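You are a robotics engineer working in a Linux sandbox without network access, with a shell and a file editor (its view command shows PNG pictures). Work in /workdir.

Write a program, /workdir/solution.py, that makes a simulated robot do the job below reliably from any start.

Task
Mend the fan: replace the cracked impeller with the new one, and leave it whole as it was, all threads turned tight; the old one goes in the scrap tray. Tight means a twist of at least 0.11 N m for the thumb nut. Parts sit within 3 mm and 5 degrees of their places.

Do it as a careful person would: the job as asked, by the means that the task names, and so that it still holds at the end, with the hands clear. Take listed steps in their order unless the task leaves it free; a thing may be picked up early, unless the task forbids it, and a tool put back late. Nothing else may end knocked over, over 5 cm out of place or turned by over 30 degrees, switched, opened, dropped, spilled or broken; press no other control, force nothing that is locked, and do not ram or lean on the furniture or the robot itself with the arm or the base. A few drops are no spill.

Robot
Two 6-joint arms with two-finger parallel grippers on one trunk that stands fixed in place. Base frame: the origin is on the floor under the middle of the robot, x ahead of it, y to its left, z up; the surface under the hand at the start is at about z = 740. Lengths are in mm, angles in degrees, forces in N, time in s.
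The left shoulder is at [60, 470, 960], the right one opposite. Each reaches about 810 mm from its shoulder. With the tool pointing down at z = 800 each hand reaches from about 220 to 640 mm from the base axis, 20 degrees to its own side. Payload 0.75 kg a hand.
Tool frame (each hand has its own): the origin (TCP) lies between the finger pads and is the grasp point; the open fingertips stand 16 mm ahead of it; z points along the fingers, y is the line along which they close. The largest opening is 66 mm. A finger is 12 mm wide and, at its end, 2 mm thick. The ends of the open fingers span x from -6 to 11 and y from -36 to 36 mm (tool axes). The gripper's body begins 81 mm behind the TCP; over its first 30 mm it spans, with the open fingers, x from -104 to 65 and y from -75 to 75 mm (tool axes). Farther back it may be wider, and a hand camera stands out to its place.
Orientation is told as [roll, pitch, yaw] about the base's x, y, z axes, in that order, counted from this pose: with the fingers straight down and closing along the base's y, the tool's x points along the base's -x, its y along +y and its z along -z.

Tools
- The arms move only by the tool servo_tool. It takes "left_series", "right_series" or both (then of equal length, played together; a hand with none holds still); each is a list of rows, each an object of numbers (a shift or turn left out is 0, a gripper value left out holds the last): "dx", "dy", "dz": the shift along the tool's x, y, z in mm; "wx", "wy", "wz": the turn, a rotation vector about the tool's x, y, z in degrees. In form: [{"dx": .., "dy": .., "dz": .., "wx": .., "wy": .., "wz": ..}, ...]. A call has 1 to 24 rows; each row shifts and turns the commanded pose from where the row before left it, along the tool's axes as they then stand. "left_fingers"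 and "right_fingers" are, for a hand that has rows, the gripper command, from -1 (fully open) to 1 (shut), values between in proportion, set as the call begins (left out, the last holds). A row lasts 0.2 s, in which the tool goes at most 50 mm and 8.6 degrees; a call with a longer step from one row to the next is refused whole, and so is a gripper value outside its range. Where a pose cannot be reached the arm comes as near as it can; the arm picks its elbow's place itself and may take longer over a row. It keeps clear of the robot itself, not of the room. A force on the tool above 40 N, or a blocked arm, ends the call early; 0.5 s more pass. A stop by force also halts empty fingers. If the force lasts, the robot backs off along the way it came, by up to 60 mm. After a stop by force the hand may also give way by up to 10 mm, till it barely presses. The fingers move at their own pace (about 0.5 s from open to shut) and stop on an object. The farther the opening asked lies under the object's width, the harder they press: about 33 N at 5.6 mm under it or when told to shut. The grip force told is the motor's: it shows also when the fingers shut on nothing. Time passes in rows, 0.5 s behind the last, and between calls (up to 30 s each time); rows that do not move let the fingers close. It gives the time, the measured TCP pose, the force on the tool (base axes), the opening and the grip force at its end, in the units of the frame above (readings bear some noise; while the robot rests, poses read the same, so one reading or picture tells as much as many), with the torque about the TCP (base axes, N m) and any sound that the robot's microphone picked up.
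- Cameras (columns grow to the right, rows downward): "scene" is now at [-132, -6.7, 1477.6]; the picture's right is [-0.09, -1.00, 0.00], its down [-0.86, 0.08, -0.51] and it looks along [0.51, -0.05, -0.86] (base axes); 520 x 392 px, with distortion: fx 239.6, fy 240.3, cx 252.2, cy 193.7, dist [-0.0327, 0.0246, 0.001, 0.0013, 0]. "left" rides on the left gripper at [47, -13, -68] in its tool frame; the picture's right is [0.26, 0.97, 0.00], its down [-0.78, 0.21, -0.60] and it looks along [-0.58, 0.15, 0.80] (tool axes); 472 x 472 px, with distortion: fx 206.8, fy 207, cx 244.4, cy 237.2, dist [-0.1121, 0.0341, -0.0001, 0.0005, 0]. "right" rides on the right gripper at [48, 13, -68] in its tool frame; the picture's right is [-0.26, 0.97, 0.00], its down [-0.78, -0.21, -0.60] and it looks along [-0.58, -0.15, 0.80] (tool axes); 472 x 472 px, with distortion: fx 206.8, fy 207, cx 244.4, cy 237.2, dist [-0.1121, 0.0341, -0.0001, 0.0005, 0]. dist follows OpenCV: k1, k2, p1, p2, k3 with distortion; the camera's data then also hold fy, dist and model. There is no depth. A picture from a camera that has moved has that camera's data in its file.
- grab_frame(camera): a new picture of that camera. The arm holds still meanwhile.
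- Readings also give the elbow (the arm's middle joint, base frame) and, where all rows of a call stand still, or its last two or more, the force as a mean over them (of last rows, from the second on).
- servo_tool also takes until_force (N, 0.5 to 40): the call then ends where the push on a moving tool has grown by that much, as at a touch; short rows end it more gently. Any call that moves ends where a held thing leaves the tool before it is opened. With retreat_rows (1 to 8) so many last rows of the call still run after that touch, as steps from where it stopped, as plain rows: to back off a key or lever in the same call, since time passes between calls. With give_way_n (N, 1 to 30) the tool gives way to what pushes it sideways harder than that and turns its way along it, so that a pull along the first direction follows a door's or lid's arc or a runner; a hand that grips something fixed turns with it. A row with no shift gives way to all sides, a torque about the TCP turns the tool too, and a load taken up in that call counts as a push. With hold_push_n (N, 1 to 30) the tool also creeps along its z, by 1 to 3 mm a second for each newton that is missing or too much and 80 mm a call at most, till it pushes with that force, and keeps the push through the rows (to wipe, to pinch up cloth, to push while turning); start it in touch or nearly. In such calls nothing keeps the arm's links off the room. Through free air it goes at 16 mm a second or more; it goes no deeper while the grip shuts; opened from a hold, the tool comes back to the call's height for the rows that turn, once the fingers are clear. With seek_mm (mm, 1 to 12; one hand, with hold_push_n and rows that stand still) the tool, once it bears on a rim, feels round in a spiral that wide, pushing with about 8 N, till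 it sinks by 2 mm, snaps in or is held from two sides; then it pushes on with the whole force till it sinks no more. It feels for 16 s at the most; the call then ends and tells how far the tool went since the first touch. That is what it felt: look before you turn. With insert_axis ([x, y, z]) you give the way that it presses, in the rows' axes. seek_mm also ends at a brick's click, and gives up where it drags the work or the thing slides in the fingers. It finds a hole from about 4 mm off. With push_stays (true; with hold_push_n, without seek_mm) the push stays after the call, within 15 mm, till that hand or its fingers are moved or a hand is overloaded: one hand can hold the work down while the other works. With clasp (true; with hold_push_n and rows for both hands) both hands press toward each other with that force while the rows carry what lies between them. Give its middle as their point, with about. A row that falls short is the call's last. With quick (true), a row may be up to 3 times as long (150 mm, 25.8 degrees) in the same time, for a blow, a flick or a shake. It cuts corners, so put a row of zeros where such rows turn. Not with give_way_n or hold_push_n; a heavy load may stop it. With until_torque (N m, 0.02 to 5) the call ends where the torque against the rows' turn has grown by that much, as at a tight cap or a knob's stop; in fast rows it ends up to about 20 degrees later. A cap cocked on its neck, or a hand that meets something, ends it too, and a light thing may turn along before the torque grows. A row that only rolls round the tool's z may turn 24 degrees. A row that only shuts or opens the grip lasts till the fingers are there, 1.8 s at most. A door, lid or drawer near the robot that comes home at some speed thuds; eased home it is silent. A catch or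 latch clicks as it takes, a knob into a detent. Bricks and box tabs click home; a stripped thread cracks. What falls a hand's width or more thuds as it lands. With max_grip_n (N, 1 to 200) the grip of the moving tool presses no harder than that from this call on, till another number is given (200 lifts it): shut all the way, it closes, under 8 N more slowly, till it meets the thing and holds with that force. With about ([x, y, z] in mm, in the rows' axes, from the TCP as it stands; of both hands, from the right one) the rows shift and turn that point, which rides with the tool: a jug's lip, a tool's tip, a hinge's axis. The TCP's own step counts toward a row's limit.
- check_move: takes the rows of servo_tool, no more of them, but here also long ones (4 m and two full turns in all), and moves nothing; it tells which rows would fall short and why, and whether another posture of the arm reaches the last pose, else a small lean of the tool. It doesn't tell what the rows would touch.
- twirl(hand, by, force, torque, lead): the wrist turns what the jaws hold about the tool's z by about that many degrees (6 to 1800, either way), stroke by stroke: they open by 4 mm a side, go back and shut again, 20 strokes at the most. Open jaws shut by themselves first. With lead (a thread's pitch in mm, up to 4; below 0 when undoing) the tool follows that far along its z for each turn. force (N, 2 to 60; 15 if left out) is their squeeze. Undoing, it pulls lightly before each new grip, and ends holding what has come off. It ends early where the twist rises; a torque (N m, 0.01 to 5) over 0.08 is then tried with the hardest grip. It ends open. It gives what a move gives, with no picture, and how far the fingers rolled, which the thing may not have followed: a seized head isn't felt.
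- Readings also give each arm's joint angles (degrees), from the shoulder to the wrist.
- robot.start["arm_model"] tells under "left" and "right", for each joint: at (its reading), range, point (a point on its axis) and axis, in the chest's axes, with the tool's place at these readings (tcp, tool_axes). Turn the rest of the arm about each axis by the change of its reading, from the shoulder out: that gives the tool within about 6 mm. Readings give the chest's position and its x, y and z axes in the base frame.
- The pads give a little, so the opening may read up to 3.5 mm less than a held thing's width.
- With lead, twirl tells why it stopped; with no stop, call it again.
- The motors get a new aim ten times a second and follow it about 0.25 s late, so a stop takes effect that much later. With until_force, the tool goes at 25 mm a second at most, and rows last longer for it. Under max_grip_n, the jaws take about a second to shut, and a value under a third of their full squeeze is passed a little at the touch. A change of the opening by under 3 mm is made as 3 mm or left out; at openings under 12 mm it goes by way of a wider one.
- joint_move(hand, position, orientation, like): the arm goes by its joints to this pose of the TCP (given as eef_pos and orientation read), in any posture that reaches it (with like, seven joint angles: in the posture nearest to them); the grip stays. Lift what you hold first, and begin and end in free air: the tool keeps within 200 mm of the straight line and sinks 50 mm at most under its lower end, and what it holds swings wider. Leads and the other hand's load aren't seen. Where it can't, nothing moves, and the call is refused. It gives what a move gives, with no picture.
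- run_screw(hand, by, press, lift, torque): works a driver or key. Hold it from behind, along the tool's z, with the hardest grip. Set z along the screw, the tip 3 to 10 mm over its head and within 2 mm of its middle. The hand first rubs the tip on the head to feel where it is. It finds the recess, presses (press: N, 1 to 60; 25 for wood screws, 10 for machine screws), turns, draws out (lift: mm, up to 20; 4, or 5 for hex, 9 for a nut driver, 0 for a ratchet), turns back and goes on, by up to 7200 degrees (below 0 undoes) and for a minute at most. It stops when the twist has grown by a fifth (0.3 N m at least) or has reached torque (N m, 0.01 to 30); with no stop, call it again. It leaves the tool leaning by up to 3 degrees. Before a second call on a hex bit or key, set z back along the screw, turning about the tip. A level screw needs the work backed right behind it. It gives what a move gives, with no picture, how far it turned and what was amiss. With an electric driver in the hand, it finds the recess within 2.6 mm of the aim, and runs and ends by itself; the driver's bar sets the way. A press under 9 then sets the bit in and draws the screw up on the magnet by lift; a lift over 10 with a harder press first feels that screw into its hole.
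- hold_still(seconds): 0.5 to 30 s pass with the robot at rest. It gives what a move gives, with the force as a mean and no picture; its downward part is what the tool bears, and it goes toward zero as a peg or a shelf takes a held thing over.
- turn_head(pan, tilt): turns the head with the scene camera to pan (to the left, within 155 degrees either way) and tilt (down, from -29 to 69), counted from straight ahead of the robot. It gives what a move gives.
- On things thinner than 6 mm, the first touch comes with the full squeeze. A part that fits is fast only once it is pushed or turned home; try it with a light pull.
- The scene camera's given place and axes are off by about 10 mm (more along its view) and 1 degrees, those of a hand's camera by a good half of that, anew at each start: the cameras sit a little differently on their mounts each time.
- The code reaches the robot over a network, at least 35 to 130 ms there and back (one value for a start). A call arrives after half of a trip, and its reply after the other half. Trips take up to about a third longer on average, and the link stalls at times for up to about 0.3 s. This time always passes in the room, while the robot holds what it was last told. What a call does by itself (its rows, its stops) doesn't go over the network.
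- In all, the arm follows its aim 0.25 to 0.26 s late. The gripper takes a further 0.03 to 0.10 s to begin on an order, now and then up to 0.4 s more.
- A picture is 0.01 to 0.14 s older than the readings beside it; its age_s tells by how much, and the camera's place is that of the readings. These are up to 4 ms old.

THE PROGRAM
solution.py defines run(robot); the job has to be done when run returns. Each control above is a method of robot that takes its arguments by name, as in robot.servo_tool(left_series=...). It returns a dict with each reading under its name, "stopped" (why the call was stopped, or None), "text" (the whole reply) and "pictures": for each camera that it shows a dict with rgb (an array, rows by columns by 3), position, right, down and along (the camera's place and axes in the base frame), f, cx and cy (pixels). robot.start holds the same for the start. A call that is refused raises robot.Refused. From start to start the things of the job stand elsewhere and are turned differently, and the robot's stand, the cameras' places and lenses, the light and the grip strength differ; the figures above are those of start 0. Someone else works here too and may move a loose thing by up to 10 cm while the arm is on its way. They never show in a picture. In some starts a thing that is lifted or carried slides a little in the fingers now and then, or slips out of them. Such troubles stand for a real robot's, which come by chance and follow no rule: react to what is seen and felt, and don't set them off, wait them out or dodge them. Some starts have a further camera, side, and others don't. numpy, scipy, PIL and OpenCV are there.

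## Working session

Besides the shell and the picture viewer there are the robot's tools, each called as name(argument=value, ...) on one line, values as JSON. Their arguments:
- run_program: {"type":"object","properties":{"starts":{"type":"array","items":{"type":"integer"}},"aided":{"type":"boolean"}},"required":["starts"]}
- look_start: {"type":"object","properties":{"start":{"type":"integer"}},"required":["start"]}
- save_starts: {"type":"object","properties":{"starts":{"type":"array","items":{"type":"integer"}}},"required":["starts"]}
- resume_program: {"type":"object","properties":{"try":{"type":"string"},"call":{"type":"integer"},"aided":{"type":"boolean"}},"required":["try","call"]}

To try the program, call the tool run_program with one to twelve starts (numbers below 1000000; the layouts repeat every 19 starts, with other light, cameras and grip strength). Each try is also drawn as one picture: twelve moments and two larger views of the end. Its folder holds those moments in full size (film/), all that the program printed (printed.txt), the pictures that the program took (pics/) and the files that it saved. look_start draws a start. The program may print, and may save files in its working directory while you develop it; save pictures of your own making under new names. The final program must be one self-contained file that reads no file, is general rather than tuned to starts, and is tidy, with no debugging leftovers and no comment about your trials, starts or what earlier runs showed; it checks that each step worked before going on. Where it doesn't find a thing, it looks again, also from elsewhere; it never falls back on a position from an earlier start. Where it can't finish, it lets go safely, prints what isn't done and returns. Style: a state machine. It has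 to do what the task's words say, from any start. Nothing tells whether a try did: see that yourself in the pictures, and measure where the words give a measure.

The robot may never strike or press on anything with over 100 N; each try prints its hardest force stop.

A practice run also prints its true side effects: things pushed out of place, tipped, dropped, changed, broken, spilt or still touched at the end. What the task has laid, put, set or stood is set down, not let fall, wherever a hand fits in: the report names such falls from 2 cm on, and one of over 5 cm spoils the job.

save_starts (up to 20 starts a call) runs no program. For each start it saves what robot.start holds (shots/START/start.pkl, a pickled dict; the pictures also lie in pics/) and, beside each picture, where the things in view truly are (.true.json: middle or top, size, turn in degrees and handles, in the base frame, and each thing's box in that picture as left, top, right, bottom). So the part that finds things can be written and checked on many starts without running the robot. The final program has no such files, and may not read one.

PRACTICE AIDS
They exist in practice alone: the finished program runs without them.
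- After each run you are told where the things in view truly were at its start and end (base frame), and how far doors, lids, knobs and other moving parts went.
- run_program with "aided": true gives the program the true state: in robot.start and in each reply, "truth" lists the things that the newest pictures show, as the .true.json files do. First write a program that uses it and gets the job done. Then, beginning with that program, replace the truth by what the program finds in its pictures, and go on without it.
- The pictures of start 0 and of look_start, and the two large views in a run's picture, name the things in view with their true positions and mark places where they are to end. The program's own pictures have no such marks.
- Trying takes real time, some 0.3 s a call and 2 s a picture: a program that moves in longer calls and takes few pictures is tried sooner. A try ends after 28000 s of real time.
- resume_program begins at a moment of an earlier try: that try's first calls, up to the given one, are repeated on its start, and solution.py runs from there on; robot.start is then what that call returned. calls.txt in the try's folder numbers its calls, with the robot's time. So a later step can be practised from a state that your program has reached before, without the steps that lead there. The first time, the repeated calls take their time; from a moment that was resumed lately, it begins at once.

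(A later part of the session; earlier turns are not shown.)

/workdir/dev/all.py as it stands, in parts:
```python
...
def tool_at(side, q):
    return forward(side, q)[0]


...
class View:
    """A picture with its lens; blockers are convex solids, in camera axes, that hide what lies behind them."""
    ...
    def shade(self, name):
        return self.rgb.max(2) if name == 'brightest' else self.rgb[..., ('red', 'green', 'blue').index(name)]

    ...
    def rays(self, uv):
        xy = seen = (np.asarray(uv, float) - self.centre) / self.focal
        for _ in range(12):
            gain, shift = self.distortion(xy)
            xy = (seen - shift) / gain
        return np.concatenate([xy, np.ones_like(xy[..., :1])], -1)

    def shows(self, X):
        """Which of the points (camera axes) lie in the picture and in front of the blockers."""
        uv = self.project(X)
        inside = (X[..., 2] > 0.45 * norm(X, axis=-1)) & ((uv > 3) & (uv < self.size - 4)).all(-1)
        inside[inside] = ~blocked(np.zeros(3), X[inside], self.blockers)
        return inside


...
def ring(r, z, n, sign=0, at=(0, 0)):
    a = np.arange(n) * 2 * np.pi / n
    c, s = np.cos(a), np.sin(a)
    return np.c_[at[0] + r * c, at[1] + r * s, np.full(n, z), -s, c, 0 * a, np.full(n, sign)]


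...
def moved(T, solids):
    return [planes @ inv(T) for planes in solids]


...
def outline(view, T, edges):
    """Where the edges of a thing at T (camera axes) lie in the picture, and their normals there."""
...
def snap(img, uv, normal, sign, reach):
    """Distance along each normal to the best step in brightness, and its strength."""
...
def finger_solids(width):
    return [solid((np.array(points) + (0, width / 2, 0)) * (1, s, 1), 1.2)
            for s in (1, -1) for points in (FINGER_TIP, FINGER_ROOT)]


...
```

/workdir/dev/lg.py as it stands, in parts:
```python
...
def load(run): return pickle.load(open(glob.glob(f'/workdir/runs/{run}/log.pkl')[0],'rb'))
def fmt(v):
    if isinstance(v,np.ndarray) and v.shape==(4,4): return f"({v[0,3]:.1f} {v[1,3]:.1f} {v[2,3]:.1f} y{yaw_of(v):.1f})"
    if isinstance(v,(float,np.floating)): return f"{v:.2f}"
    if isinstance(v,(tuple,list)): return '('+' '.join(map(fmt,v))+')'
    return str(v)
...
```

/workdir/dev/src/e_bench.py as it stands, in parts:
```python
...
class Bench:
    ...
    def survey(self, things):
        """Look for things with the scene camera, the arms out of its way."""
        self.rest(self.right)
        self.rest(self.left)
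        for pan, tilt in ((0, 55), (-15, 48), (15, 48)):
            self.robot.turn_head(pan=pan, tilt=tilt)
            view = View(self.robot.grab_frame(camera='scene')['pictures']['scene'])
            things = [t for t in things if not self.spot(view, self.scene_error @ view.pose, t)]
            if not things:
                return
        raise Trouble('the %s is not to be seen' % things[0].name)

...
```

```bash
cd /workdir/dev && cat src/f_job.py; cat build.sh; cat wrap.py; cat lg.py
```

```text
# ---------------------------------------------------------------- the job

STROKE = 150.0
TIGHT = 0.19
OFFSETS = [(0.0, 0.0)] + [(r * np.cos(a), r * np.sin(a)) for r, n in ((1.5, 6), (3.0, 8)) for a in np.arange(n) * 2 * np.pi / n]


class Job(Bench):
    """The states of the job. Each checks its own result and returns the next state."""

    def __init__(self, robot):
        super().__init__(robot)
        self.home = None
        self.calibrated = set()

    def look_around(self):
        for arm in (self.left, self.right):
            if arm not in self.calibrated:
                if not arm.calibrate():
                    self.travel(arm, reaching(arm.side, SHOULDER[arm.side] * (1, 0.6, 1) + (380, 0, -30)), opening=66)
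                    if not arm.calibrate():
                        raise Trouble('the %s camera does not show its fingers' % arm.side)
                self.calibrated.add(arm)
        self.survey([self.tray, self.fan, self.new])
        return self.bring_fan_in

    # the fan is moved to where both hands can work on it, and back at the end

    def nearer_arm(self, *poses):
        return min((self.right, self.left), key=lambda arm: max(stretch(arm.side, pose @ frame(R=DOWN)) for pose in poses))

    def work_place(self):
        """The pose for the fan that suits both arms best and can be reached without touching its neighbours."""
        fan, (hx, hy) = self.fan.pose, self.fan.half
        rim = np.array([(x, y, 0) for x in np.linspace(-hx, hx, 9) for y in np.linspace(-hy, hy, 7) if abs(x) == hx or abs(y) == hy])
        xy = np.vstack([fan[:2, 3], grid(150, 10)[:, :2] + (400, -60)])
        to_left = SHOULDER['left'][:2] - xy

        def room(shift, yaw):
            points = apply(fan @ flat(0, 0, 0, yaw), rim)[None, :, :2] + shift[:, None]
            return np.min([t.gap(points) for t in self.on_table(but=self.fan)] + [points[..., 0] - STAND_X], 0).min(1)
        shifts = xy - fan[:2, 3]
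        room_now = min(room(shifts[:1], 0)[0], 30)
        base = 0.02 * norm(shifts, axis=1) + 0.3 * np.maximum(norm(to_left, axis=1) - 635, 0)
        base += 0.4 * np.maximum(norm(SHOULDER['right'][:2] - xy, axis=1) - 540, 0)
        best = (np.inf, fan)
        for yaw in range(-60, 61, 6):
            skew = abs(abs(wrap(bearing(to_left.T) - yaw_of(fan) - yaw, 180)) - DIAGONAL)
            cost = base + 0.05 * abs(yaw) + 0.6 * np.maximum(skew - 10, 0) + 0.3 * np.maximum(35 - room(shifts, yaw), 0)
            cost += sum(2 * np.maximum(room_now - 3 - room(t * shifts, t * yaw), 0) for t in (0.25, 0.5, 0.75, 1))
            cost[0] -= 5 * (yaw == 0)
            if cost.min() < best[0]:
                best = (cost.min(), flat(*xy[cost.argmin()], TABLE_Z, yaw_of(fan) + yaw))
        return best[1]

    def shift_fan(self, arm, goal):
        """Carry the closed fan by its knob, just above the table."""
        self.pick_up(arm, self.fan, self.grasp_for(arm.side, self.fan, [self.fan.pose, goal])[1])
        arm.move(raised(goal, 14) @ inv(arm.held), 12)
        self.put_down(arm, goal)
        self.find(arm, self.fan)

    def fan_is_at(self, goal, distance, angle):
        return apart(self.fan.pose, goal) < distance and abs(wrap(yaw_of(self.fan.pose) - yaw_of(goal))) < angle

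    def bring_fan_in(self):
        seen, arm = self.fan.pose, self.nearer_arm(self.fan.pose)
        self.rest(arm.other)
        self.find(arm, self.fan)
        if self.home is None and apart(seen, self.fan.pose) < 35:
            self.scene_error = frame(self.fan.pose[:3, 3] - seen[:3, 3])
            for thing in (self.tray, self.new):
                thing.pose = self.scene_error @ thing.pose
        if self.home is None:
            self.home = self.fan.pose
        goal = self.work_place()
        note(work=goal)
        if not self.fan_is_at(goal, 1, 1):
            if self.nearer_arm(self.fan.pose, goal) is not arm:
                self.rest(arm)
                arm = arm.other
                self.find(arm, self.fan)
            self.shift_fan(arm, goal)
            if not self.fan_is_at(goal, 15, 8):
                raise Trouble('the fan did not get to the work place')
        return self.pull_guard

    def put_fan_back(self):
        for _ in range(3):
            if self.fan_is_at(self.home, 4, 3):
                break
            arm = self.nearer_arm(self.fan.pose, self.home)
            self.rest(arm.other)
            self.find(arm, self.fan)
            self.shift_fan(arm, self.home)
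        if not self.fan_is_at(self.home, 20, 10):
            raise Trouble('the fan is not back in its place')
        return self.stand_clear

    def stand_clear(self):
        self.rest(self.right)
        self.rest(self.left)

    # the guard

    def pull_guard(self):
        arm, guard = self.right, self.guard
        if not guard.on_fan:
            return self.undo_nut
        self.rest(arm)
        self.hold_fan(NEAR_HOLD, 28)
        away = heading_to('left', self.fan.pose[:3, 3])
        grasp = pointing((0, 0, guard.top - guard.depth), away + 20 - yaw_of(self.fan.pose))
        self.travel(arm, raised(self.seat(GUARD_SEAT) @ grasp, 80), opening=66)
        self.watch(arm, self.fan, 5)
        self.grip(arm, guard, grasp, GUARD_SEAT)
        start, arm.heard = arm.pose, ''
        held = inv(start) @ guard.pose
        for _ in range(16):
            pull = -arm.force[2]
            if 'pop' in arm.heard or arm.pose[2, 3] > start[2, 3] + 12 or pull > 34:
                break
            sideways = 1.5 * (pull > 12) * np.array([np.cos(np.radians(away)), np.sin(np.radians(away))])
            arm.push((*sideways, 3.5))
            note(pull=-arm.force[2])
            if self.left.force[2] > 33:
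                self.left.press(28)
        if abs(arm.force[2]) > 8 or arm.pose[2, 3] < start[2, 3] + 5:
            raise Trouble('the guard does not come off')
        guard.pose = arm.pose @ held
        self.carry(arm, guard)
        self.set_guard(False)
        arm.move(raised(start, 44), 8)
        self.check_load(arm)
        self.park(arm)
        return self.undo_nut

    def spoke_turn(self, view, T):
        """How far the guard at T (camera axes) is turned from its assumed pose, from its twelve spokes."""
        wave = 0
        for r, z in ((32, 33), (46, 28)):
            points = ring(r, z, 360)[:, :3]
            X = apply(T, points)
            light = sample(view.shade('blue'), view.project(X))
            light -= gaussian_filter1d(light, 15, mode='wrap')
            shown = view.shows(X) & ~blocked(inv(T)[:3, 3], points, GUARD_SOLIDS[1:])
            wave += (light * shown * np.exp(12j * np.radians(np.arange(360)))).sum()
        return np.degrees(np.angle(wave)) / 12

    def fit_guard(self):
        arm, guard = self.right, self.guard
        self.rest(self.left)
        if not guard.on_fan:
            view = self.find(arm, guard)
            guard.pose = guard.pose @ flat(0, 0, 0, self.spoke_turn(view, inv(arm.pose @ arm.mount) @ guard.pose))
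            self.fetch(guard)
            self.hover(72)
            self.line_up(SHROUD_TOP + 8)
            self.insert(SHROUD_TOP + 4, GUARD_SEAT + 4.5)
            arm.heard = ''
            for newtons in (12, 20, 28, 34):
                arm.press(newtons, (0, 0, 0))
                note(pushed=(arm.force[2], self.load_height(), arm.heard))
                if 'click' in arm.heard:
                    break
            self.let_go(arm)
            self.set_guard(True)
        self.find(arm, self.fan)
        return self.put_fan_back

    # lining a part up with the shaft

    def fetch(self, thing, across=2.5):
        """Pick up a thing just found, with the right hand upright; a far one is first brought nearer."""
        arm = self.right
        lean, grasp = self.grasp_for('right', thing, [thing.pose], across)
        if lean > 4:
            self.pick_up(arm, thing, grasp)
            self.park(arm)
            self.find(arm, thing)
            lean, grasp = self.grasp_for('right', thing, [thing.pose], across)
        self.pick_up(arm, thing, grasp)

    def load_height(self):
        return self.right.load_pose[2, 3] - TABLE_Z

    def over_shaft(self, height, offset=(0, 0)):
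        """The right hand's pose with its load level over the shaft, its underside at that height."""
        arm = self.right
        yaw = yaw_of(self.fan.pose if arm.load is self.guard else arm.load_pose)
        return flat(*(self.fan.pose[:2, 3] + offset), TABLE_Z + height, yaw) @ inv(arm.held)

    def hover(self, height):
        arm = self.right
        above = self.facing(arm, arm.load_pose, self.seat(height)[:3, 3]) @ inv(arm.held)
        self.travel(arm, self.over_shaft(height) if arm.load is self.guard else above)
        self.watch(arm, self.fan, 4)

    def line_up(self, height):
        arm = self.right
        arm.settle(self.over_shaft(height), across=1.5, point=arm.held[:3, 3])
        self.watch(arm, self.fan, 1)

    def insert(self, above, inside):
        """Lower the load from the height above until it is under the height inside, trying round about."""
        arm = self.right
        for offset in OFFSETS:
            arm.settle(self.over_shaft(above, offset), across=0.6, point=arm.held[:3, 3])
            arm.lower(self.over_shaft(inside - 4, offset), lag=3.0)
            self.check_load(arm)
            note(insert=(offset, self.load_height()))
            if self.load_height() < inside:
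                return offset
            arm.move(self.over_shaft(above, offset), 4, free=False)
        raise Trouble('the %s does not go on' % arm.load.name)

    # the impellers

    def scrap_old(self):
        arm, old, tray = self.left, self.old, self.tray
        self.stop_holding()
        self.rest(self.right)
        self.find(arm, tray)
        self.find(arm, self.fan if old.on_fan else old)
        source = self.seat(IMPELLER_SEAT) if old.on_fan else old.pose
        goal = self.facing(arm, source, tray.pose[:3, 3] + (0, 0, 4))
        grasp = self.grasp_for('left', old, [source, goal])[1]
        if old.on_fan:
            self.grip(arm, old, grasp, IMPELLER_SEAT)
            self.carry(arm, old)
            arm.move(raised(arm.pose, SHAFT_TOP - IMPELLER_SEAT + 12), 4, free=False)
            self.watch(arm, self.fan, 3)
        else:
            self.pick_up(arm, old, grasp)
        self.put_down(arm, goal)
        view = self.find(arm, tray)
        if not self.spot(view, arm.pose @ arm.mount, old, 120) or tray.gap(old.pose[:2, 3]) > -45:
            raise Trouble('the cracked impeller is not in the tray')
        return self.fit_new

    def fit_new(self):
        arm, new = self.right, self.new
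        self.rest(self.left)
        self.find(arm, new)
        self.fetch(new)
        self.hover(SHAFT_TOP + 14)
        self.line_up(SHAFT_TOP + 6)
        offset = self.insert(SHAFT_TOP + 4, SHAFT_TOP - 7)
        arm.lower(self.over_shaft(IMPELLER_SEAT - 8, offset), lag=3.5, step=3.0)
        note(down=self.load_height())
        self.let_go(arm)
        new.on_fan = True
        height = self.height_on_shaft(self.watch(arm, self.fan, 3), new, IMPELLER_SEAT)
        if height is None or height > IMPELLER_SEAT + 3:
            raise Trouble('the new impeller is not down on its seat')
        return self.do_up_nut

    def height_on_shaft(self, view, thing, about):
        """The height at which the right camera sees a part on the shaft, or None."""
        img = view.shade(thing.shade)
        T = inv(self.right.pose @ self.right.mount) @ self.seat(about)
        rough = search(view, img, T, thing.edges, grid(0, 1, np.arange(-8, 12, 0.5)))
        x, _, share = fit(view, img, lambda x: T @ frame(x), thing.edges, np.diag([0.4, 0.4, 5.0]) ** 2, rough[:3, 3], (2, 1.5))
        note(height=(thing.name, share, x + (0, 0, about)))
        return about + x[2] if share > 0.4 else None

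    # the nut

    def nut_pose(self, height, roll):
        """The right hand upright on the shaft's axis, round the nut at that height, with its last joint at roll."""
        tip = self.seat(height + self.nut.top - self.nut.depth)[:3, 3]
        T = pointing(tip, heading_to('right', tip), across=0)
        return T @ frame(R=turn((0, 0, roll - joints_for('right', T)[5])))

    def reach_round_nut(self, roll):
        """Bring the open right fingers round the nut on the shaft; gives the nut's height."""
        arm = self.right
        self.travel(arm, self.nut_pose(NUT_SEAT + 60, roll), opening=40)
        self.watch(arm, self.fan, 5)
        arm.settle(self.nut_pose(NUT_SEAT + 22, roll), across=1.5, along=3)
        height = self.height_on_shaft(self.watch(arm, self.fan, 1), self.nut, NUT_SEAT + 3)
        if height is None:
            raise Trouble('the nut is not on the shaft')
        if arm.lower(self.nut_pose(height + 1, roll), lag=3.5, step=6):
            raise Trouble('the fingers landed on something at the nut')
        return height

    def regrip_nut(self, height, roll):
        """Take a new grip on the nut with the last joint at roll; gives the nut's height."""
        arm = self.right
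        if arm.width < 32:
            arm.slacken()
            arm.fingers(40)
            arm.slacken()
        arm.roll(roll)
        seen = self.height_on_shaft(self.watch(arm, self.fan, 1), self.nut, height)
        if seen is None:
            raise Trouble('the nut is not on the shaft')
        height = max(seen, NUT_SEAT)
        arm.settle(self.nut_pose(height, roll), across=0.9)
        self.shut_on(arm, self.nut)
        return height

    def nut_is_free(self):
        """Pull lightly at the gripped nut; a free one is left lifted."""
        arm = self.right
        start = arm.pose
        for rise in (2, 4, 6, 8):
            arm.move(raised(start, rise), free=False)
            note(rise=(rise, arm.pose[2, 3] - start[2, 3], arm.force[2]))
            if arm.force[2] < -6:
                arm.move(start, free=False)
                return False
        return True

    def undo_nut(self):
        arm, nut = self.right, self.nut
        if not nut.on_fan:
            return self.scrap_old
        self.hold_fan(FAR_HOLD, 26)
        height = self.reach_round_nut(STROKE)
        for _ in range(16):
            height = self.regrip_nut(height, STROKE)
            arm.roll(-STROKE)
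            nut.pose = self.seat(height)
            self.carry(arm, nut)
            arm.load, nut.on_fan = None, True
            if height > SHAFT_TOP - 3.5 and self.nut_is_free():
                arm.load, nut.on_fan = nut, False
                arm.move(raised(arm.pose, 8), 8)
                arm.roll(0)
                self.watch(arm, self.fan, 2)
                self.park(arm)
                return self.scrap_old
        raise Trouble('the nut does not come off')

    def start_nut(self):
        """Set the nut on the shaft and turn it until the thread holds it."""
        arm, nut = self.right, self.nut
        self.find(arm, nut)
        self.fetch(nut, across=0)
        self.hover(SHAFT_TOP + 16)
        for offset in OFFSETS[:7]:
            arm.roll(-STROKE)
            self.line_up(SHAFT_TOP + 6)
            arm.settle(self.over_shaft(SHAFT_TOP + 3.5, offset), across=0.6, point=arm.held[:3, 3])
            arm.lower(self.over_shaft(SHAFT_TOP - 8, offset), lag=2.0, step=1.5)
            note(insert=(offset, self.load_height()))
            arm.roll(STROKE, 12)
            self.check_load(arm)
            if not self.nut_is_free():
                arm.load, nut.on_fan = None, True
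                return
        raise Trouble('the nut does not take the thread')

    def twist_on_nut(self):
        arm, readings = self.right, []
        for _ in range(3):
            arm.send([arm.aim])
            readings.append(arm.torque[2])
        note(twist=(np.mean(readings), arm.aim[5] - arm.q[5], arm.q[5]))
        return np.mean(readings)

    def tighten(self):
        """Turn on in small steps; True when the nut is tight."""
        arm = self.right
        self.left.press(24)
        while arm.aim[5] < STROKE + 15:
            twist_now = self.twist_on_nut()
            if twist_now > TIGHT:
                return True
            arm.roll(arm.aim[5] + (3 if twist_now > 0.06 else 8), 4)
        return False

    def do_up_nut(self):
        arm = self.right
        self.rest(arm)
        self.hold_fan(FAR_HOLD, 26)
        if self.nut.on_fan:
            height = self.reach_round_nut(-STROKE)
        else:
            self.start_nut()
            height = SHAFT_TOP - 1
        for _ in range(16):
            height = self.regrip_nut(height, -STROKE)
            try:
                arm.roll(STROKE - 20, 8, until_torque=0.07)
                seated = self.twist_on_nut() > 0.08
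            except Stopped:
                seated = True
            if seated and self.tighten():
                arm.roll(arm.aim[5] - 1.5)
                self.let_go(arm)
                height = self.height_on_shaft(self.watch(arm, self.fan, 2), self.nut, NUT_SEAT)
                if height is None or height > NUT_SEAT + 2.5:
                    raise Trouble('the nut is tight but not down on the impeller')
                self.stop_holding()
                return self.fit_guard
        raise Trouble('the nut does not get tight')

    # after trouble

    def recover(self):
        """Put down what is held, and bring both hands off the work."""
        for arm in (self.right, self.left):
            if arm.load and arm.width > arm.load.width - 7:
                self.park(arm)
            elif arm is self.left and self.holding:
                self.stop_holding()
            elif arm.load or arm.pose[2, 3] < CLEAR_Z:
                self.let_go(arm)


def run(robot):
    job = Job(robot)
    state, failures = job.look_around, 0
    while state:
        try:
            note(state=state.__name__)
            state, failures = state(), 0
        except (Trouble, robot.Refused) as trouble:
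            print('%s: %s' % (state.__name__, trouble))
            note(trouble=str(trouble))
            failures += 1
            job.recover()
            if failures == 4:
                print('not done: %s and what follows' % state.__name__)
                return
#!/bin/bash
# build.sh [max_trouble] [stop_state] [extra file]
cd /workdir/dev; (cat src/*.py; echo "MAX_TROUBLE=${1:-99}; STOP_AT='${2:-none}'"; cat ${3:-/dev/null} wrap.py) > ../solution.py; cat src/*.py > all.py; echo "def note(**kw): pass" >> all.py; python3 -c "import ast;ast.parse(open('/workdir/solution.py').read())"; python3 -m pyflakes all.py 2>/dev/null

import pickle, time, traceback
_LOG = []
def note(**kw):
    if _LOG: _LOG[-1][3].setdefault('n', []).append(kw)
    if 'trouble' in kw:
        print('   at call', len(_LOG) - 1)
        if sum('trouble' in k for e in _LOG for k in e[3].get('n', [])) >= MAX_TROUBLE: raise SystemExit
    if kw.get('state') == STOP_AT: raise SystemExit
class Logged:
    def __init__(self, robot):
        self.r = robot; self.start = robot.start; self.Refused = robot.Refused; _LOG.clear(); _LOG.append(('start', {}, robot.start, {}))
    def __getattr__(self, name):
        def call(**kw):
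            x = getattr(self.r, name)(**kw); _LOG.append((name, kw, x, {})); return x
        return call
_run = run
def run(robot):
    t0 = time.time()
    try: _run(Logged(robot))
    except SystemExit: pass
    except Exception: print(traceback.format_exc()[-700:])
    finally:
        pickle.dump(_LOG, open('log.pkl', 'wb')); print('real', round(time.time() - t0))
import sys,pickle,glob
exec(open('/workdir/dev/all.py').read())
np.set_printoptions(precision=1,suppress=True,linewidth=200)
def load(run): return pickle.load(open(glob.glob(f'/workdir/runs/{run}/log.pkl')[0],'rb'))
def fmt(v):
    if isinstance(v,np.ndarray) and v.shape==(4,4): return f"({v[0,3]:.1f} {v[1,3]:.1f} {v[2,3]:.1f} y{yaw_of(v):.1f})"
    if isinstance(v,(float,np.floating)): return f"{v:.2f}"
    if isinstance(v,(tuple,list)): return '('+' '.join(map(fmt,v))+')'
    return str(v)
HIDE={'fit','q','offset','mount','width','side','goal','pose','trail','x','name'}
def truth(r,names): return ' '.join(f"{t['name'][-5:]}:{','.join(str(int(c)) for c in t['centre'])},y{int(t['yaw'])},t{t['tilt']}" for t in r.get('truth',[]) if any(n in t['name'] for n in names))
if __name__=='__main__':
    L=load(sys.argv[1]); a,b=int(sys.argv[2]),int(sys.argv[3]); mode=sys.argv[4] if len(sys.argv)>4 else 'n'; names=sys.argv[5:]
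    for i,(name,kw,r,nt) in enumerate(L):
        if not a<=i<=b: continue
        notes=' '.join(f'{k}={fmt(v)}' for d in nt.get('n',[]) for k,v in d.items() if k not in HIDE or (k in('goal','pose') and 'a' in mode) or (k in ('x',) and 'x' in mode))
        heard=' '.join(l for l in r.get('text','').split('\n') if l.startswith('heard')); stop=(r.get('stopped') or '')[:110]
        if name=='servo_tool':
            s='left' if 'left_series' in kw else 'right'
            if 'a' in mode or notes or heard or stop: print(i,s[0]+str(len(kw[s+'_series'])),*([np.array(r[s+'_eef_pos'])] if 'pose=' not in notes and 'a' in mode else []),f"F{np.array(r[s+'_force'])} w{r[s+'_width']}",notes,heard,stop,truth(r,names))
        elif notes: print(i,kw.get('camera',name)[0].upper(),notes,truth(r,names))
```

```bash
cd /workdir/dev && python3 lg.py 016_start0 240 275 x fan new; ls /workdir/runs/016_start0/pics | tail -8
```

```text
294_right.json
294_right.png
297_right.json
297_right.png
306_right.json
306_right.png
313_right.json
313_right.pngTraceback (most recent call last):
  File "/workdir/dev/lg.py", line 21, in <module>
    elif notes: print(i,kw.get('camera',name)[0].upper(),notes,truth(r,names))
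                                                               ~~~~~^^^^^^^^^
  File "/workdir/dev/lg.py", line 11, in truth
    def truth(r,names): return ' '.join(f"{t['name'][-5:]}:{','.join(str(int(c)) for c in t['centre'])},y{int(t['yaw'])},t{t['tilt']}" for t in r.get('truth',[]) if any(n in t['name'] for n in names))
                               ~~~~~~~~^^^^^^^^^^^^^^^^^^^^^^^^^^^^^^^^^^^^^^^^^^^^^^^^^^^^^^^^^^^^^^^^^^^^^^^^^^^^^^^^^^^^^^^^^^^^^^^^^^^^^^^^^^^^^^^^^^^^^^^^^^^^^^^^^^^^^^^^^^^^^^^^^^^^^^^^^^^^^^^^^
  File "/workdir/dev/lg.py", line 11, in <genexpr>
    def truth(r,names): return ' '.join(f"{t['name'][-5:]}:{','.join(str(int(c)) for c in t['centre'])},y{int(t['yaw'])},t{t['tilt']}" for t in r.get('truth',[]) if any(n in t['name'] for n in names))
                                                                                          ~^^^^^^^^^^
KeyError: 'centre'
```

```bash
cd /workdir/dev && python3 -c "
from lg import *
L=load('016_start0')
print(L[271][0], L[271][2].get('truth'))
print(L[0][2].get('truth'))
"
```

```text
grab_frame [{'name': 'fan housing', 'centre': [405.0, -64.0, 768.0], 'size': [220.0, 150.0, 56.0], 'yaw': 168.0, 'tilt': 0, 'foot_top_z': [740.0, 796.0]}, {'name': 'new impeller', 'centre': [414.0, -53.0, 827.0], 'size': [101.0, 104.0, 32.0], 'yaw': -7.0, 'tilt': 0, 'foot_top_z': [811.0, 843.0]}, {'name': 'thumb nut', 'centre': [538.0, -236.0, 747.0], 'size': [25.0, 25.0, 14.0], 'yaw': -66.0, 'tilt': 0, 'foot_top_z': [740.0, 754.0]}, {'name': 'fan guard', 'centre': [377.0, -250.0, 768.0], 'size': [127.0, 127.0, 56.0], 'yaw': 156.0, 'tilt': 0, 'foot_top_z': [740.0, 796.0]}, {'name': 'cracked impeller', 'centre': [462.0, 179.0, 760.0], 'size': [101.0, 104.0, 32.0], 'yaw': -172.0, 'tilt': 0, 'foot_top_z': [744.0, 776.0]}, {'name':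 'fan scrap', 'top': [470.0, 188.0, 744.0], 'size': [154.0, 154.0], 'yaw': -116.0}, {'name': 'scrap tray', 'centre': [470.0, 188.0, 752.0], 'size': [160.0, 160.0, 25.0], 'yaw': -116.0, 'tilt': 0, 'foot_top_z': [740.0, 765.0]}]
[{'name': 'fan housing', 'centre': [441.0, -162.0, 768.0], 'size': [220.0, 150.0, 56.0], 'yaw': -146.0, 'tilt': 0, 'foot_top_z': [740.0, 796.0]}, {'name': 'new impeller', 'centre': [499.0, -401.0, 756.0], 'size': [101.0, 104.0, 32.0], 'yaw': -47.0, 'tilt': 0, 'foot_top_z': [740.0, 772.0]}, {'name': 'thumb nut', 'centre': [441.0, -162.0, 797.0], 'size': [25.0, 25.0, 14.0], 'yaw': -146.0, 'tilt': 0, 'foot_top_z': [790.0, 804.0]}, {'name': 'fan guard', 'centre': [441.0, -162.0, 801.0], 'size': [127.0, 127.0, 56.0], 'yaw': -146.0, 'tilt': 0, 'foot_top_z': [773.0, 829.0]}, {'name': 'cracked impeller', 'centre': [440.0, -163.0, 774.0], 'size': [101.0, 104.0, 32.0], 'yaw': -146.0, 'tilt': 0, 'foot_top_z': [758.0, 790.0]}, {'name': 'fan scrap', 'top': [470.0, 188.0, 744.0], 'size': [154.0, 154.0], 'yaw': -116.0}, {'name': 'scrap tray', 'centre': [470.0, 188.0, 752.0], 'size': [160.0, 160.0, 25.0], 'yaw': -116.0, 'tilt': 0, 'foot_top_z': [740.0, 765.0]}]
```

```bash
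cd /workdir/dev && sed -i "s/for c in t\['centre'\])},y{int(t\['yaw'\])},t{t\['tilt'\]}/for c in t.get('centre',t.get('top')))},y{int(t['yaw'])},t{t.get('tilt',0)}/" lg.py && python3 lg.py 016_start0 240 275 x housing new; python3 mont.py /workdir/runs/016_start0/pics/{297,306,313}_right.png -c 3 -s 1.3 -o /tmp/m.png
```

```text
248 L spot=(scrap tray 0.91 (472.0 192.0 740.0 y65.0)) spot=(cracked impeller 0.72 (463.0 186.0 740.0 y0.0)) state=fit_new using:405,-64,768,y168,t0 eller:499,-401,756,y-47,t0
253 R spot=(new impeller 0.73 (502.0 -402.0 740.0 y0.0)) share=0.65 x=[ 0.   0.6  0.4  0.1 -0.3  0.  -3.5 -1.4 -0. ] obj=(498.5 -403.4 740.0 y-0.0) using:405,-64,768,y168,t0 eller:499,-401,756,y-47,t0
256 R share=1.00 x=[-0.   0.3 -0.1 -0.1 -0.2 -0.  -1.3  0.5 -0. ] obj=(497.1 -402.9 740.0 y-0.0) using:405,-64,768,y168,t0 eller:499,-401,756,y-47,t0
264 R share=1.00 x=[-0.  -0.1 -0.1  0.   0.1 -0.  -0.2  0.  -0. ] obj=(497.0 -402.9 740.0 y-0.0) using:405,-64,768,y168,t0 eller:499,-401,756,y-47,t0
271 R gauge=(0.78 [ 0.3  1.1 -0.2  0.   0.3  0. ]) share=0.42 x=[ 0.  -0.1 -0.3  0.7 -0.4 -0.   0.3 -2.5 -1.7] obj=(412.0 -58.3 740.0 y-13.8) share=0.52 x=[-0.  -0.1 -0.1  0.8  0.1 -0.  -1.5 -3.9 -3.5] obj=(410.1 -59.7 740.0 y-15.6) trouble=the fan is not where it was using:405,-64,768,y168,t0 eller:414,-53,827,y-7,t0
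```

View /tmp/m.png

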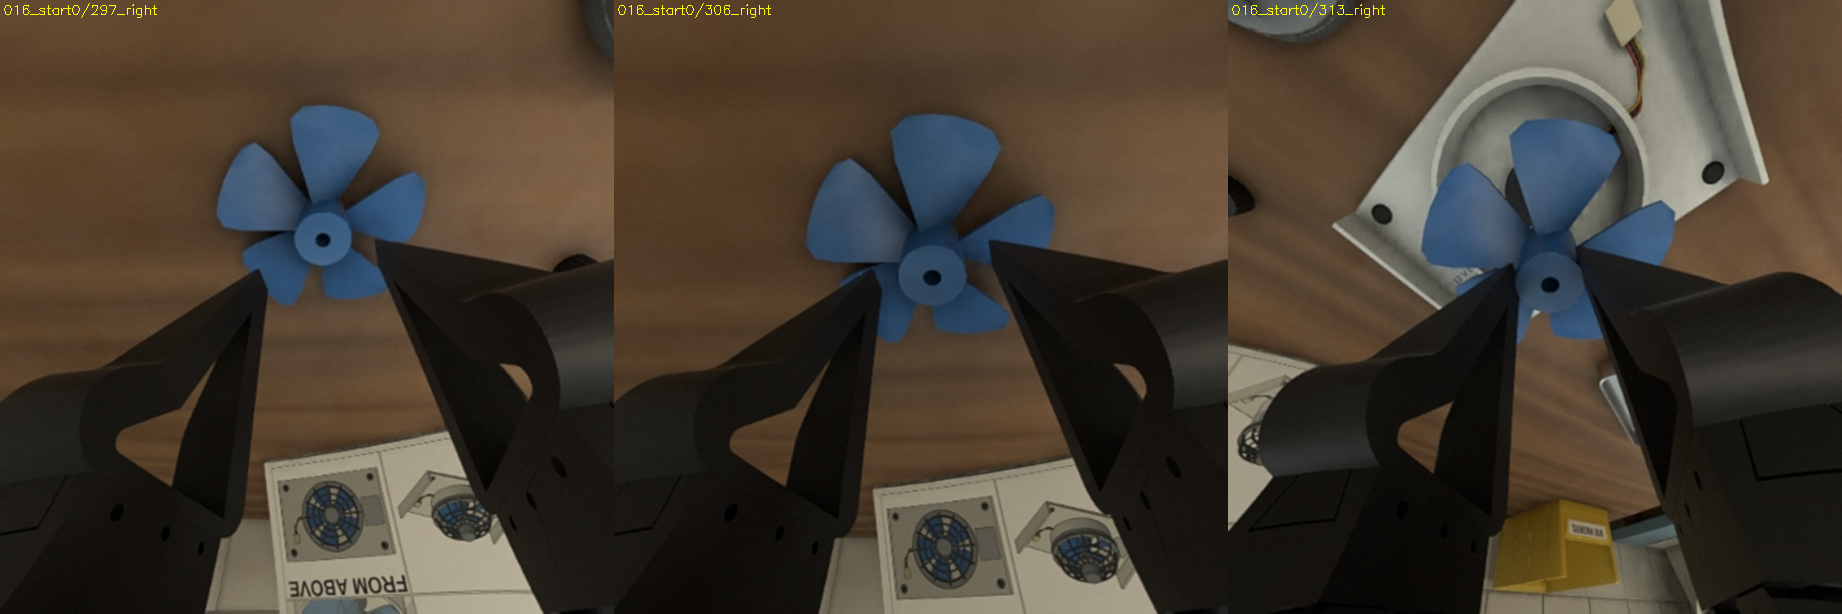

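```bash
cd /workdir/dev && cat > ov.py <<'E'
import sys
from lg import *
L=load(sys.argv[1]); out=[]
S=2
for a in sys.argv[2:]:
    i,*k=a.split(':'); i=int(i)
    name,kw,r,nt=L[i]; pic=list(r['pictures'].values())[0]
    img=np.asarray(pic['rgb']); img=(255*(img/255.)**0.75).astype(np.uint8)
    img=cv2.resize(img,None,fx=S,fy=S,interpolation=cv2.INTER_CUBIC)
    fits=[d['fit'] for d in nt.get('n',[]) if 'fit' in d]
    if k: fits=[fits[int(j)] for j in k[0].split(',')]
    for uv,good in fits:
        for p,g in zip(uv,good): cv2.circle(img,tuple(np.round((p+0.5)*S-0.5).astype(int)),1,(0,255,0) if g else (255,0,0),-1)
    cv2.putText(img,a,(5,20),0,0.7,(255,255,0),2)
    out.append(img[:int(img.shape[0]*0.75)])
n=len(out); c=2 if n>1 else 1
while len(out)%c: out.append(out[0]*0)
im=np.vstack([np.hstack(out[i:i+c]) for i in range(0,len(out),c)])
cv2.imwrite('/tmp/m.png',im[...,::-1])
E
python3 ov.py 016_start0 271:0,1 271:2
```

```text
(no output)
```

View /tmp/m.png

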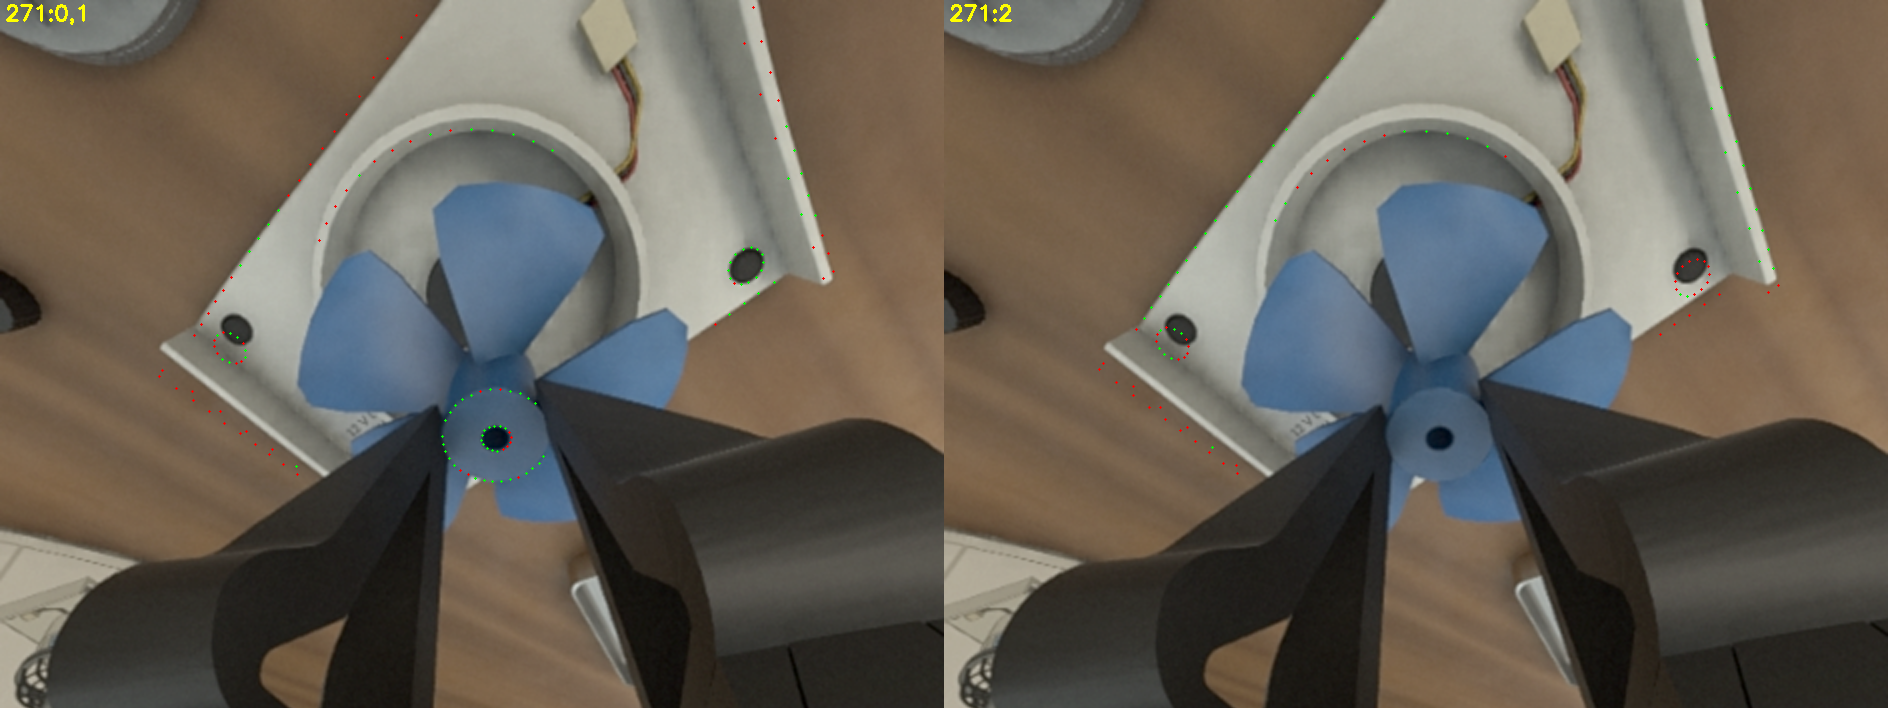

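```bash
cd /workdir/dev && cat > an1.py <<'E'
from lg import *
L=load('016_start0')
for i,(name,kw,r,nt) in enumerate(L):
    if name=='grab_frame' and kw['camera']=='right':
        n=nt.get('n',[]); d0=[d for d in n if 'offset' in d][0]
        tr=[(d['name'],round(d['share'],2),d['x'].round(1),fmt(d['obj'])) for d in n if 'obj' in d]
        print(i,'q',d0['q'].round(0),'off',d0['offset'].round(1),*[f'{a[0]} {a[1]} {a[3]}' for a in tr])
E
python3 an1.py
```

```text
2 q [  8.  -1. 103.  -0.  78.   8.] off [0. 0. 0. 0. 0. 0.]
9 q [38. 34. 68. -1. 79. -0.] off [0. 0. 0. 0. 0. 0.] fan 0.97 (444.3 -161.9 740.0 y28.9)
13 q [40. 33. 80. -2. 67. -1.] off [-1.2  0.7 -1.3  1.6  1.5  0.9] fan 0.92 (443.9 -162.7 740.0 y29.1)
19 q [40. 36. 82. -2. 62. -1.] off [-1.   0.8 -1.5  1.6  1.7  0.7] fan 0.91 (443.8 -162.8 740.0 y29.1)
39 q [50. 40. 55. -2. 83. -1.] off [-1.   0.7 -1.4  1.6  1.6  0.6] fan 0.97 (413.6 -60.9 740.0 y-13.4)
57 q [51. 42. 56. -2. 82. 85.] off [-1.2  0.8 -1.6  1.4  1.8  0.8] fan 0.92 (413.5 -59.2 740.0 y-13.0)
60 q [50. 43. 61. -1. 75. 89.] off [-1.   0.8 -1.7  1.2  1.6  0.4] fan 0.92 (413.8 -59.2 740.0 y-12.9)
67 q [50. 45. 64. -1. 70. 89.] off [-0.9  0.8 -1.7  1.1  1.6  0.4] fan 0.87 (413.9 -59.2 740.0 y-12.8)
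103 q [ 50.  43.  61.  -1.  76. 150.] off [-0.9  0.8 -1.6  1.1  1.6  0.4] fan 0.99 (414.0 -59.6 740.0 y-12.8)
106 q [ 50.  45.  64.  -1.  70. 150.] off [-0.9  0.8 -1.6  0.9  1.8  0.4] fan 0.98 (414.0 -59.6 740.0 y-12.8)
112 q [ 50.  47.  65.  -1.  67. 150.] off [-0.9  0.8 -1.6  0.9  1.7  0.4] fan 0.96 (414.2 -59.5 740.0 y-12.7)
119 q [ 50.  47.  65.  -1.  67. 150.] off [-0.9  0.7 -1.5  0.9  1.6  0.4] fan 0.94 (414.2 -59.7 740.0 y-13.0)
126 q [ 50.  47.  66.  -1.  67. 150.] off [-0.9  0.7 -1.5  0.9  1.6  0.3] fan 0.96 (414.1 -59.6 740.0 y-12.9)
137 q [ 50.  47.  66.  -1.  66. 150.] off [-0.9  0.7 -1.5  0.9  1.6  0.3] fan 0.95 (414.0 -59.8 740.0 y-13.0)
147 q [ 50.  47.  65.  -1.  67. 150.] off [-0.9  0.7 -1.6  0.9  1.7  0.3] fan 0.97 (414.1 -59.8 740.0 y-13.0)
158 q [ 50.  47.  65.  -1.  68. 150.] off [-0.9  0.7 -1.6  0.9  1.7  0.3] fan 0.96 (413.0 -61.1 740.0 y-14.1)
176 q [ 50.  46.  65.  -1.  69. 150.] off [-0.9  0.8 -1.7  0.9  1.7  0.2] fan 0.93 (411.5 -62.2 740.0 y-15.7)
190 q [50. 44. 66. -1. 69. -0.] off [-0.9  0.9 -1.9  1.   1.7 -0.1] fan 0.94 (410.8 -62.8 740.0 y-15.8)
253 q [ 9. 25. 95. -1. 59.  0.] off [-0.9  0.9 -2.   1.2  1.8 -0.1] new impeller 0.65 (498.5 -403.4 740.0 y-0.0)
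256 q [ 9. 29. 97. -1. 52.  0.] off [-0.9  1.5 -1.6  1.3  1.5 -0.1] new impeller 1.0 (497.1 -402.9 740.0 y-0.0)
264 q [10. 32. 98. -1. 48.  0.] off [-0.9  1.8 -1.7  1.2  1.3 -0.1] new impeller 1.0 (497.0 -402.9 740.0 y-0.0)
271 q [50. 45. 61. -1. 73.  0.] off [-0.9  1.7 -1.8  1.3  1.3 -0.1] fan 0.42 (412.0 -58.3 740.0 y-13.8) fan 0.52 (410.1 -59.7 740.0 y-15.6)
```

```bash
cd /workdir/dev && cat > an2.py <<'E'
from lg import *
np.set_printoptions(precision=2)
L=load('016_start0')
def cam(i):
    name,kw,r,nt=L[i]; n=nt['n']; d0=[d for d in n if 'offset' in d][0]
    tr=[d for d in n if 'obj' in d]
    v=View(r['pictures'][kw['camera']]); v.blockers=moved(inv(d0['mount']),finger_solids(d0['width']))
    if not tr: return v,None,None,d0
    C=tool_at(d0['side'],d0['q']+d0['offset']+tr[-1]['x'][:6])@d0['mount']
    return v,C,tr[-1],d0
for i,(name,kw,r,nt) in enumerate(L):
    if name=='grab_frame' and kw['camera']!='scene' and 189<i<245:
        v,C,tr,d0=cam(i)
        if C is None or tr['name']!='fan': continue
        print(i,kw['camera'],tr['share'],'cam in fan',(inv(tr['obj'])@C)[:3,3], 'w',d0['width'], [d for d in nt['n'] if 'gauge' in d])
        T=inv(C)@tr['obj']; img=v.shade('red')
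        for r0,sg in ((12,0),(3.3,1)):
          for z in (50,):
            e=ring(r0,z,72,sg); X,uv,nrm=outline(v,T,e); ok=v.shows(X)
            off,st=snap(img,uv,nrm,e[:,6],4)
            p=uv+nrm*off[:,None]; rays=v.rays(p); Ti=inv(T); o=Ti[:3,3]; d=rays@Ti[:3,:3].T
            P=o+d*((z-o[2])/d[:,2])[:,None]; m=ok&(st>2)
            for it in range(4):
                A=np.c_[2*P[m,:2],np.ones(m.sum())]; s=np.linalg.lstsq(A,(P[m,:2]**2).sum(1),rcond=None)[0]; R=np.sqrt(s[2]+s[0]**2+s[1]**2)
                res=norm(P[:,:2]-s[:2],axis=1)-R; m=ok&(st>2)&(abs(res)<max(0.25,1.5*res[m].std()))
            print('   ',r0,z,'centre',s[:2],'R',round(R,2),m.sum(),res[m].std().round(2))
E
python3 an2.py; python3 lg.py 016_start0 205 270 a | grep -v "goal=" | cut -c1-150 | head -30
```

```text
190 right 0.9391304347826087 cam in fan [-29.42 -39.47 168.67] w 23.6 [{'gauge': (0.9534883720930233, array([-0.55, -0.44,  1.12,  0.04,  0.48, -0.  ]))}]
    12 50 centre [-0.46 -0.29] R 12.82 46 0.12
    3.3 50 centre [-0.38 -0.03] R 3.63 49 0.05
214 left 1.0 cam in fan [-45.18  36.29 199.13] w 65.7 []
    12 50 centre [-0.02  0.22] R 12.88 70 0.11
    3.3 50 centre [ 0.72 -0.1 ] R 4.14 44 0.18
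217 left 0.9640287769784173 cam in fan [-49.55  35.59 135.69] w 43.7 []
    12 50 centre [-0.09  0.54] R 12.81 58 0.12
    3.3 50 centre [-0.14  0.32] R 3.73 40 0.12
224 left 0.9158878504672897 cam in fan [-50.76  35.16 107.5 ] w 43.7 []
    12 50 centre [-0.21  0.44] R 12.78 48 0.12
    3.3 50 centre [ 0.06 -0.21] R 4.08 47 0.25
232 left 0.9824561403508771 cam in fan [-49.85  35.25 151.69] w 24.8 [{'gauge': (0.6730769230769231, array([-0.62,  0.44,  1.11, -0.73, -1.22, -0.  ]))}]
    12 50 centre [-0.2  -0.54] R 11.64 22 0.25
    3.3 50 centre [0.01 0.4 ] R 4.97 19 0.23
209 l24 [439.2 154.3 917.5] F[-3.7  3.7 -0.5] w0.0    
211 l4 [472.9 190.6 928.5] F[ 0.2 -0.3 -0.3] w65.7    
212 L spot=(scrap tray 0.95 (466.0 189.0 740.0 y65.0)) 
214 L spot=(fan 0.91 (421.0 -60.0 740.0 y165.0)) share=1.00 obj=(412.3 -56.3 740.0 y-12.5) 
216 l4 [403.8 -62.5 827. ] F[-2.6  2.6 -1.9] w43.7    
217 L share=0.96 obj=(412.2 -56.1 740.0 y-12.1) 
224 L share=0.92 obj=(412.2 -56.1 740.0 y-12.1) 
230 l4 [403.5 -62.7 796.8] F[ 1.7 -4.8 -0.4] w24.8    
232 L gauge=(0.67 [-0.6  0.4  1.1 -0.7 -1.2 -0. ]) share=0.98 obj=(411.7 -55.8 740.0 y-12.1) 
242 l3 [462.4 182.3 783.1] F[0.  0.1 1.3] w24.8    
243 l4 [462.1 181.9 783. ] F[ 1.9 -0.3  0.5] w42.8    
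244 l3 [462.1 181.9 783. ] F[ 1.6 -1.2 -1.1] w42.8    
247 l4 [462.7 179.8 927.2] F[ 0.2 -0.6 -0.8] w65.7    
248 L spot=(scrap tray 0.91 (472.0 192.0 740.0 y65.0)) spot=(cracked impeller 0.72 (463.0 186.0 740.0 y0.0)) state=fit_new 
252 r4 [ 499.5 -405.8  856.6] F[ 0.1 -0.9 -1.3] w65.4    
253 R spot=(new impeller 0.73 (502.0 -402.0 740.0 y0.0)) share=0.65 obj=(498.5 -403.4 740.0 y-0.0) 
255 r4 [ 500.7 -401.1  814. ] F[-0.1  0.1 -0.8] w43.4    
256 R share=1.00 obj=(497.1 -402.9 740.0 y-0.0) 
264 R share=1.00 obj=(497.0 -402.9 740.0 y-0.0) 
266 r4 [ 496.7 -398.8  782.8] F[-1.1  0.8  0.4] w23.6    
```

```bash
cd /workdir/runs/016_start0 && head -8 calls.txt | cut -c1-160 && tail -3 calls.txt | cut -c1-160; cd /workdir/dev; python3 lg.py 016_start0 0 275 n | grep -o "^[0-9]* \|state=[a-z_]*" | grep -B1 state | tr '\n' ' '
```

```text
1 0.1 s grab_frame
2 0.4 s grab_frame
3 2.9 s servo_tool
4 8.3 s servo_tool
5 9.3 s servo_tool
6 10.4 s turn_head
7 10.5 s grab_frame
8 15.8 s servo_tool
269 490.6 s servo_tool
270 492.2 s servo_tool
271 492.2 s grab_frame
0  state=look_around -- 7  state=bring_fan_in -- 39  state=pull_guard -- 87  state=undo_nut -- 203  state=scrap_old -- 248  state=fit_new 
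```

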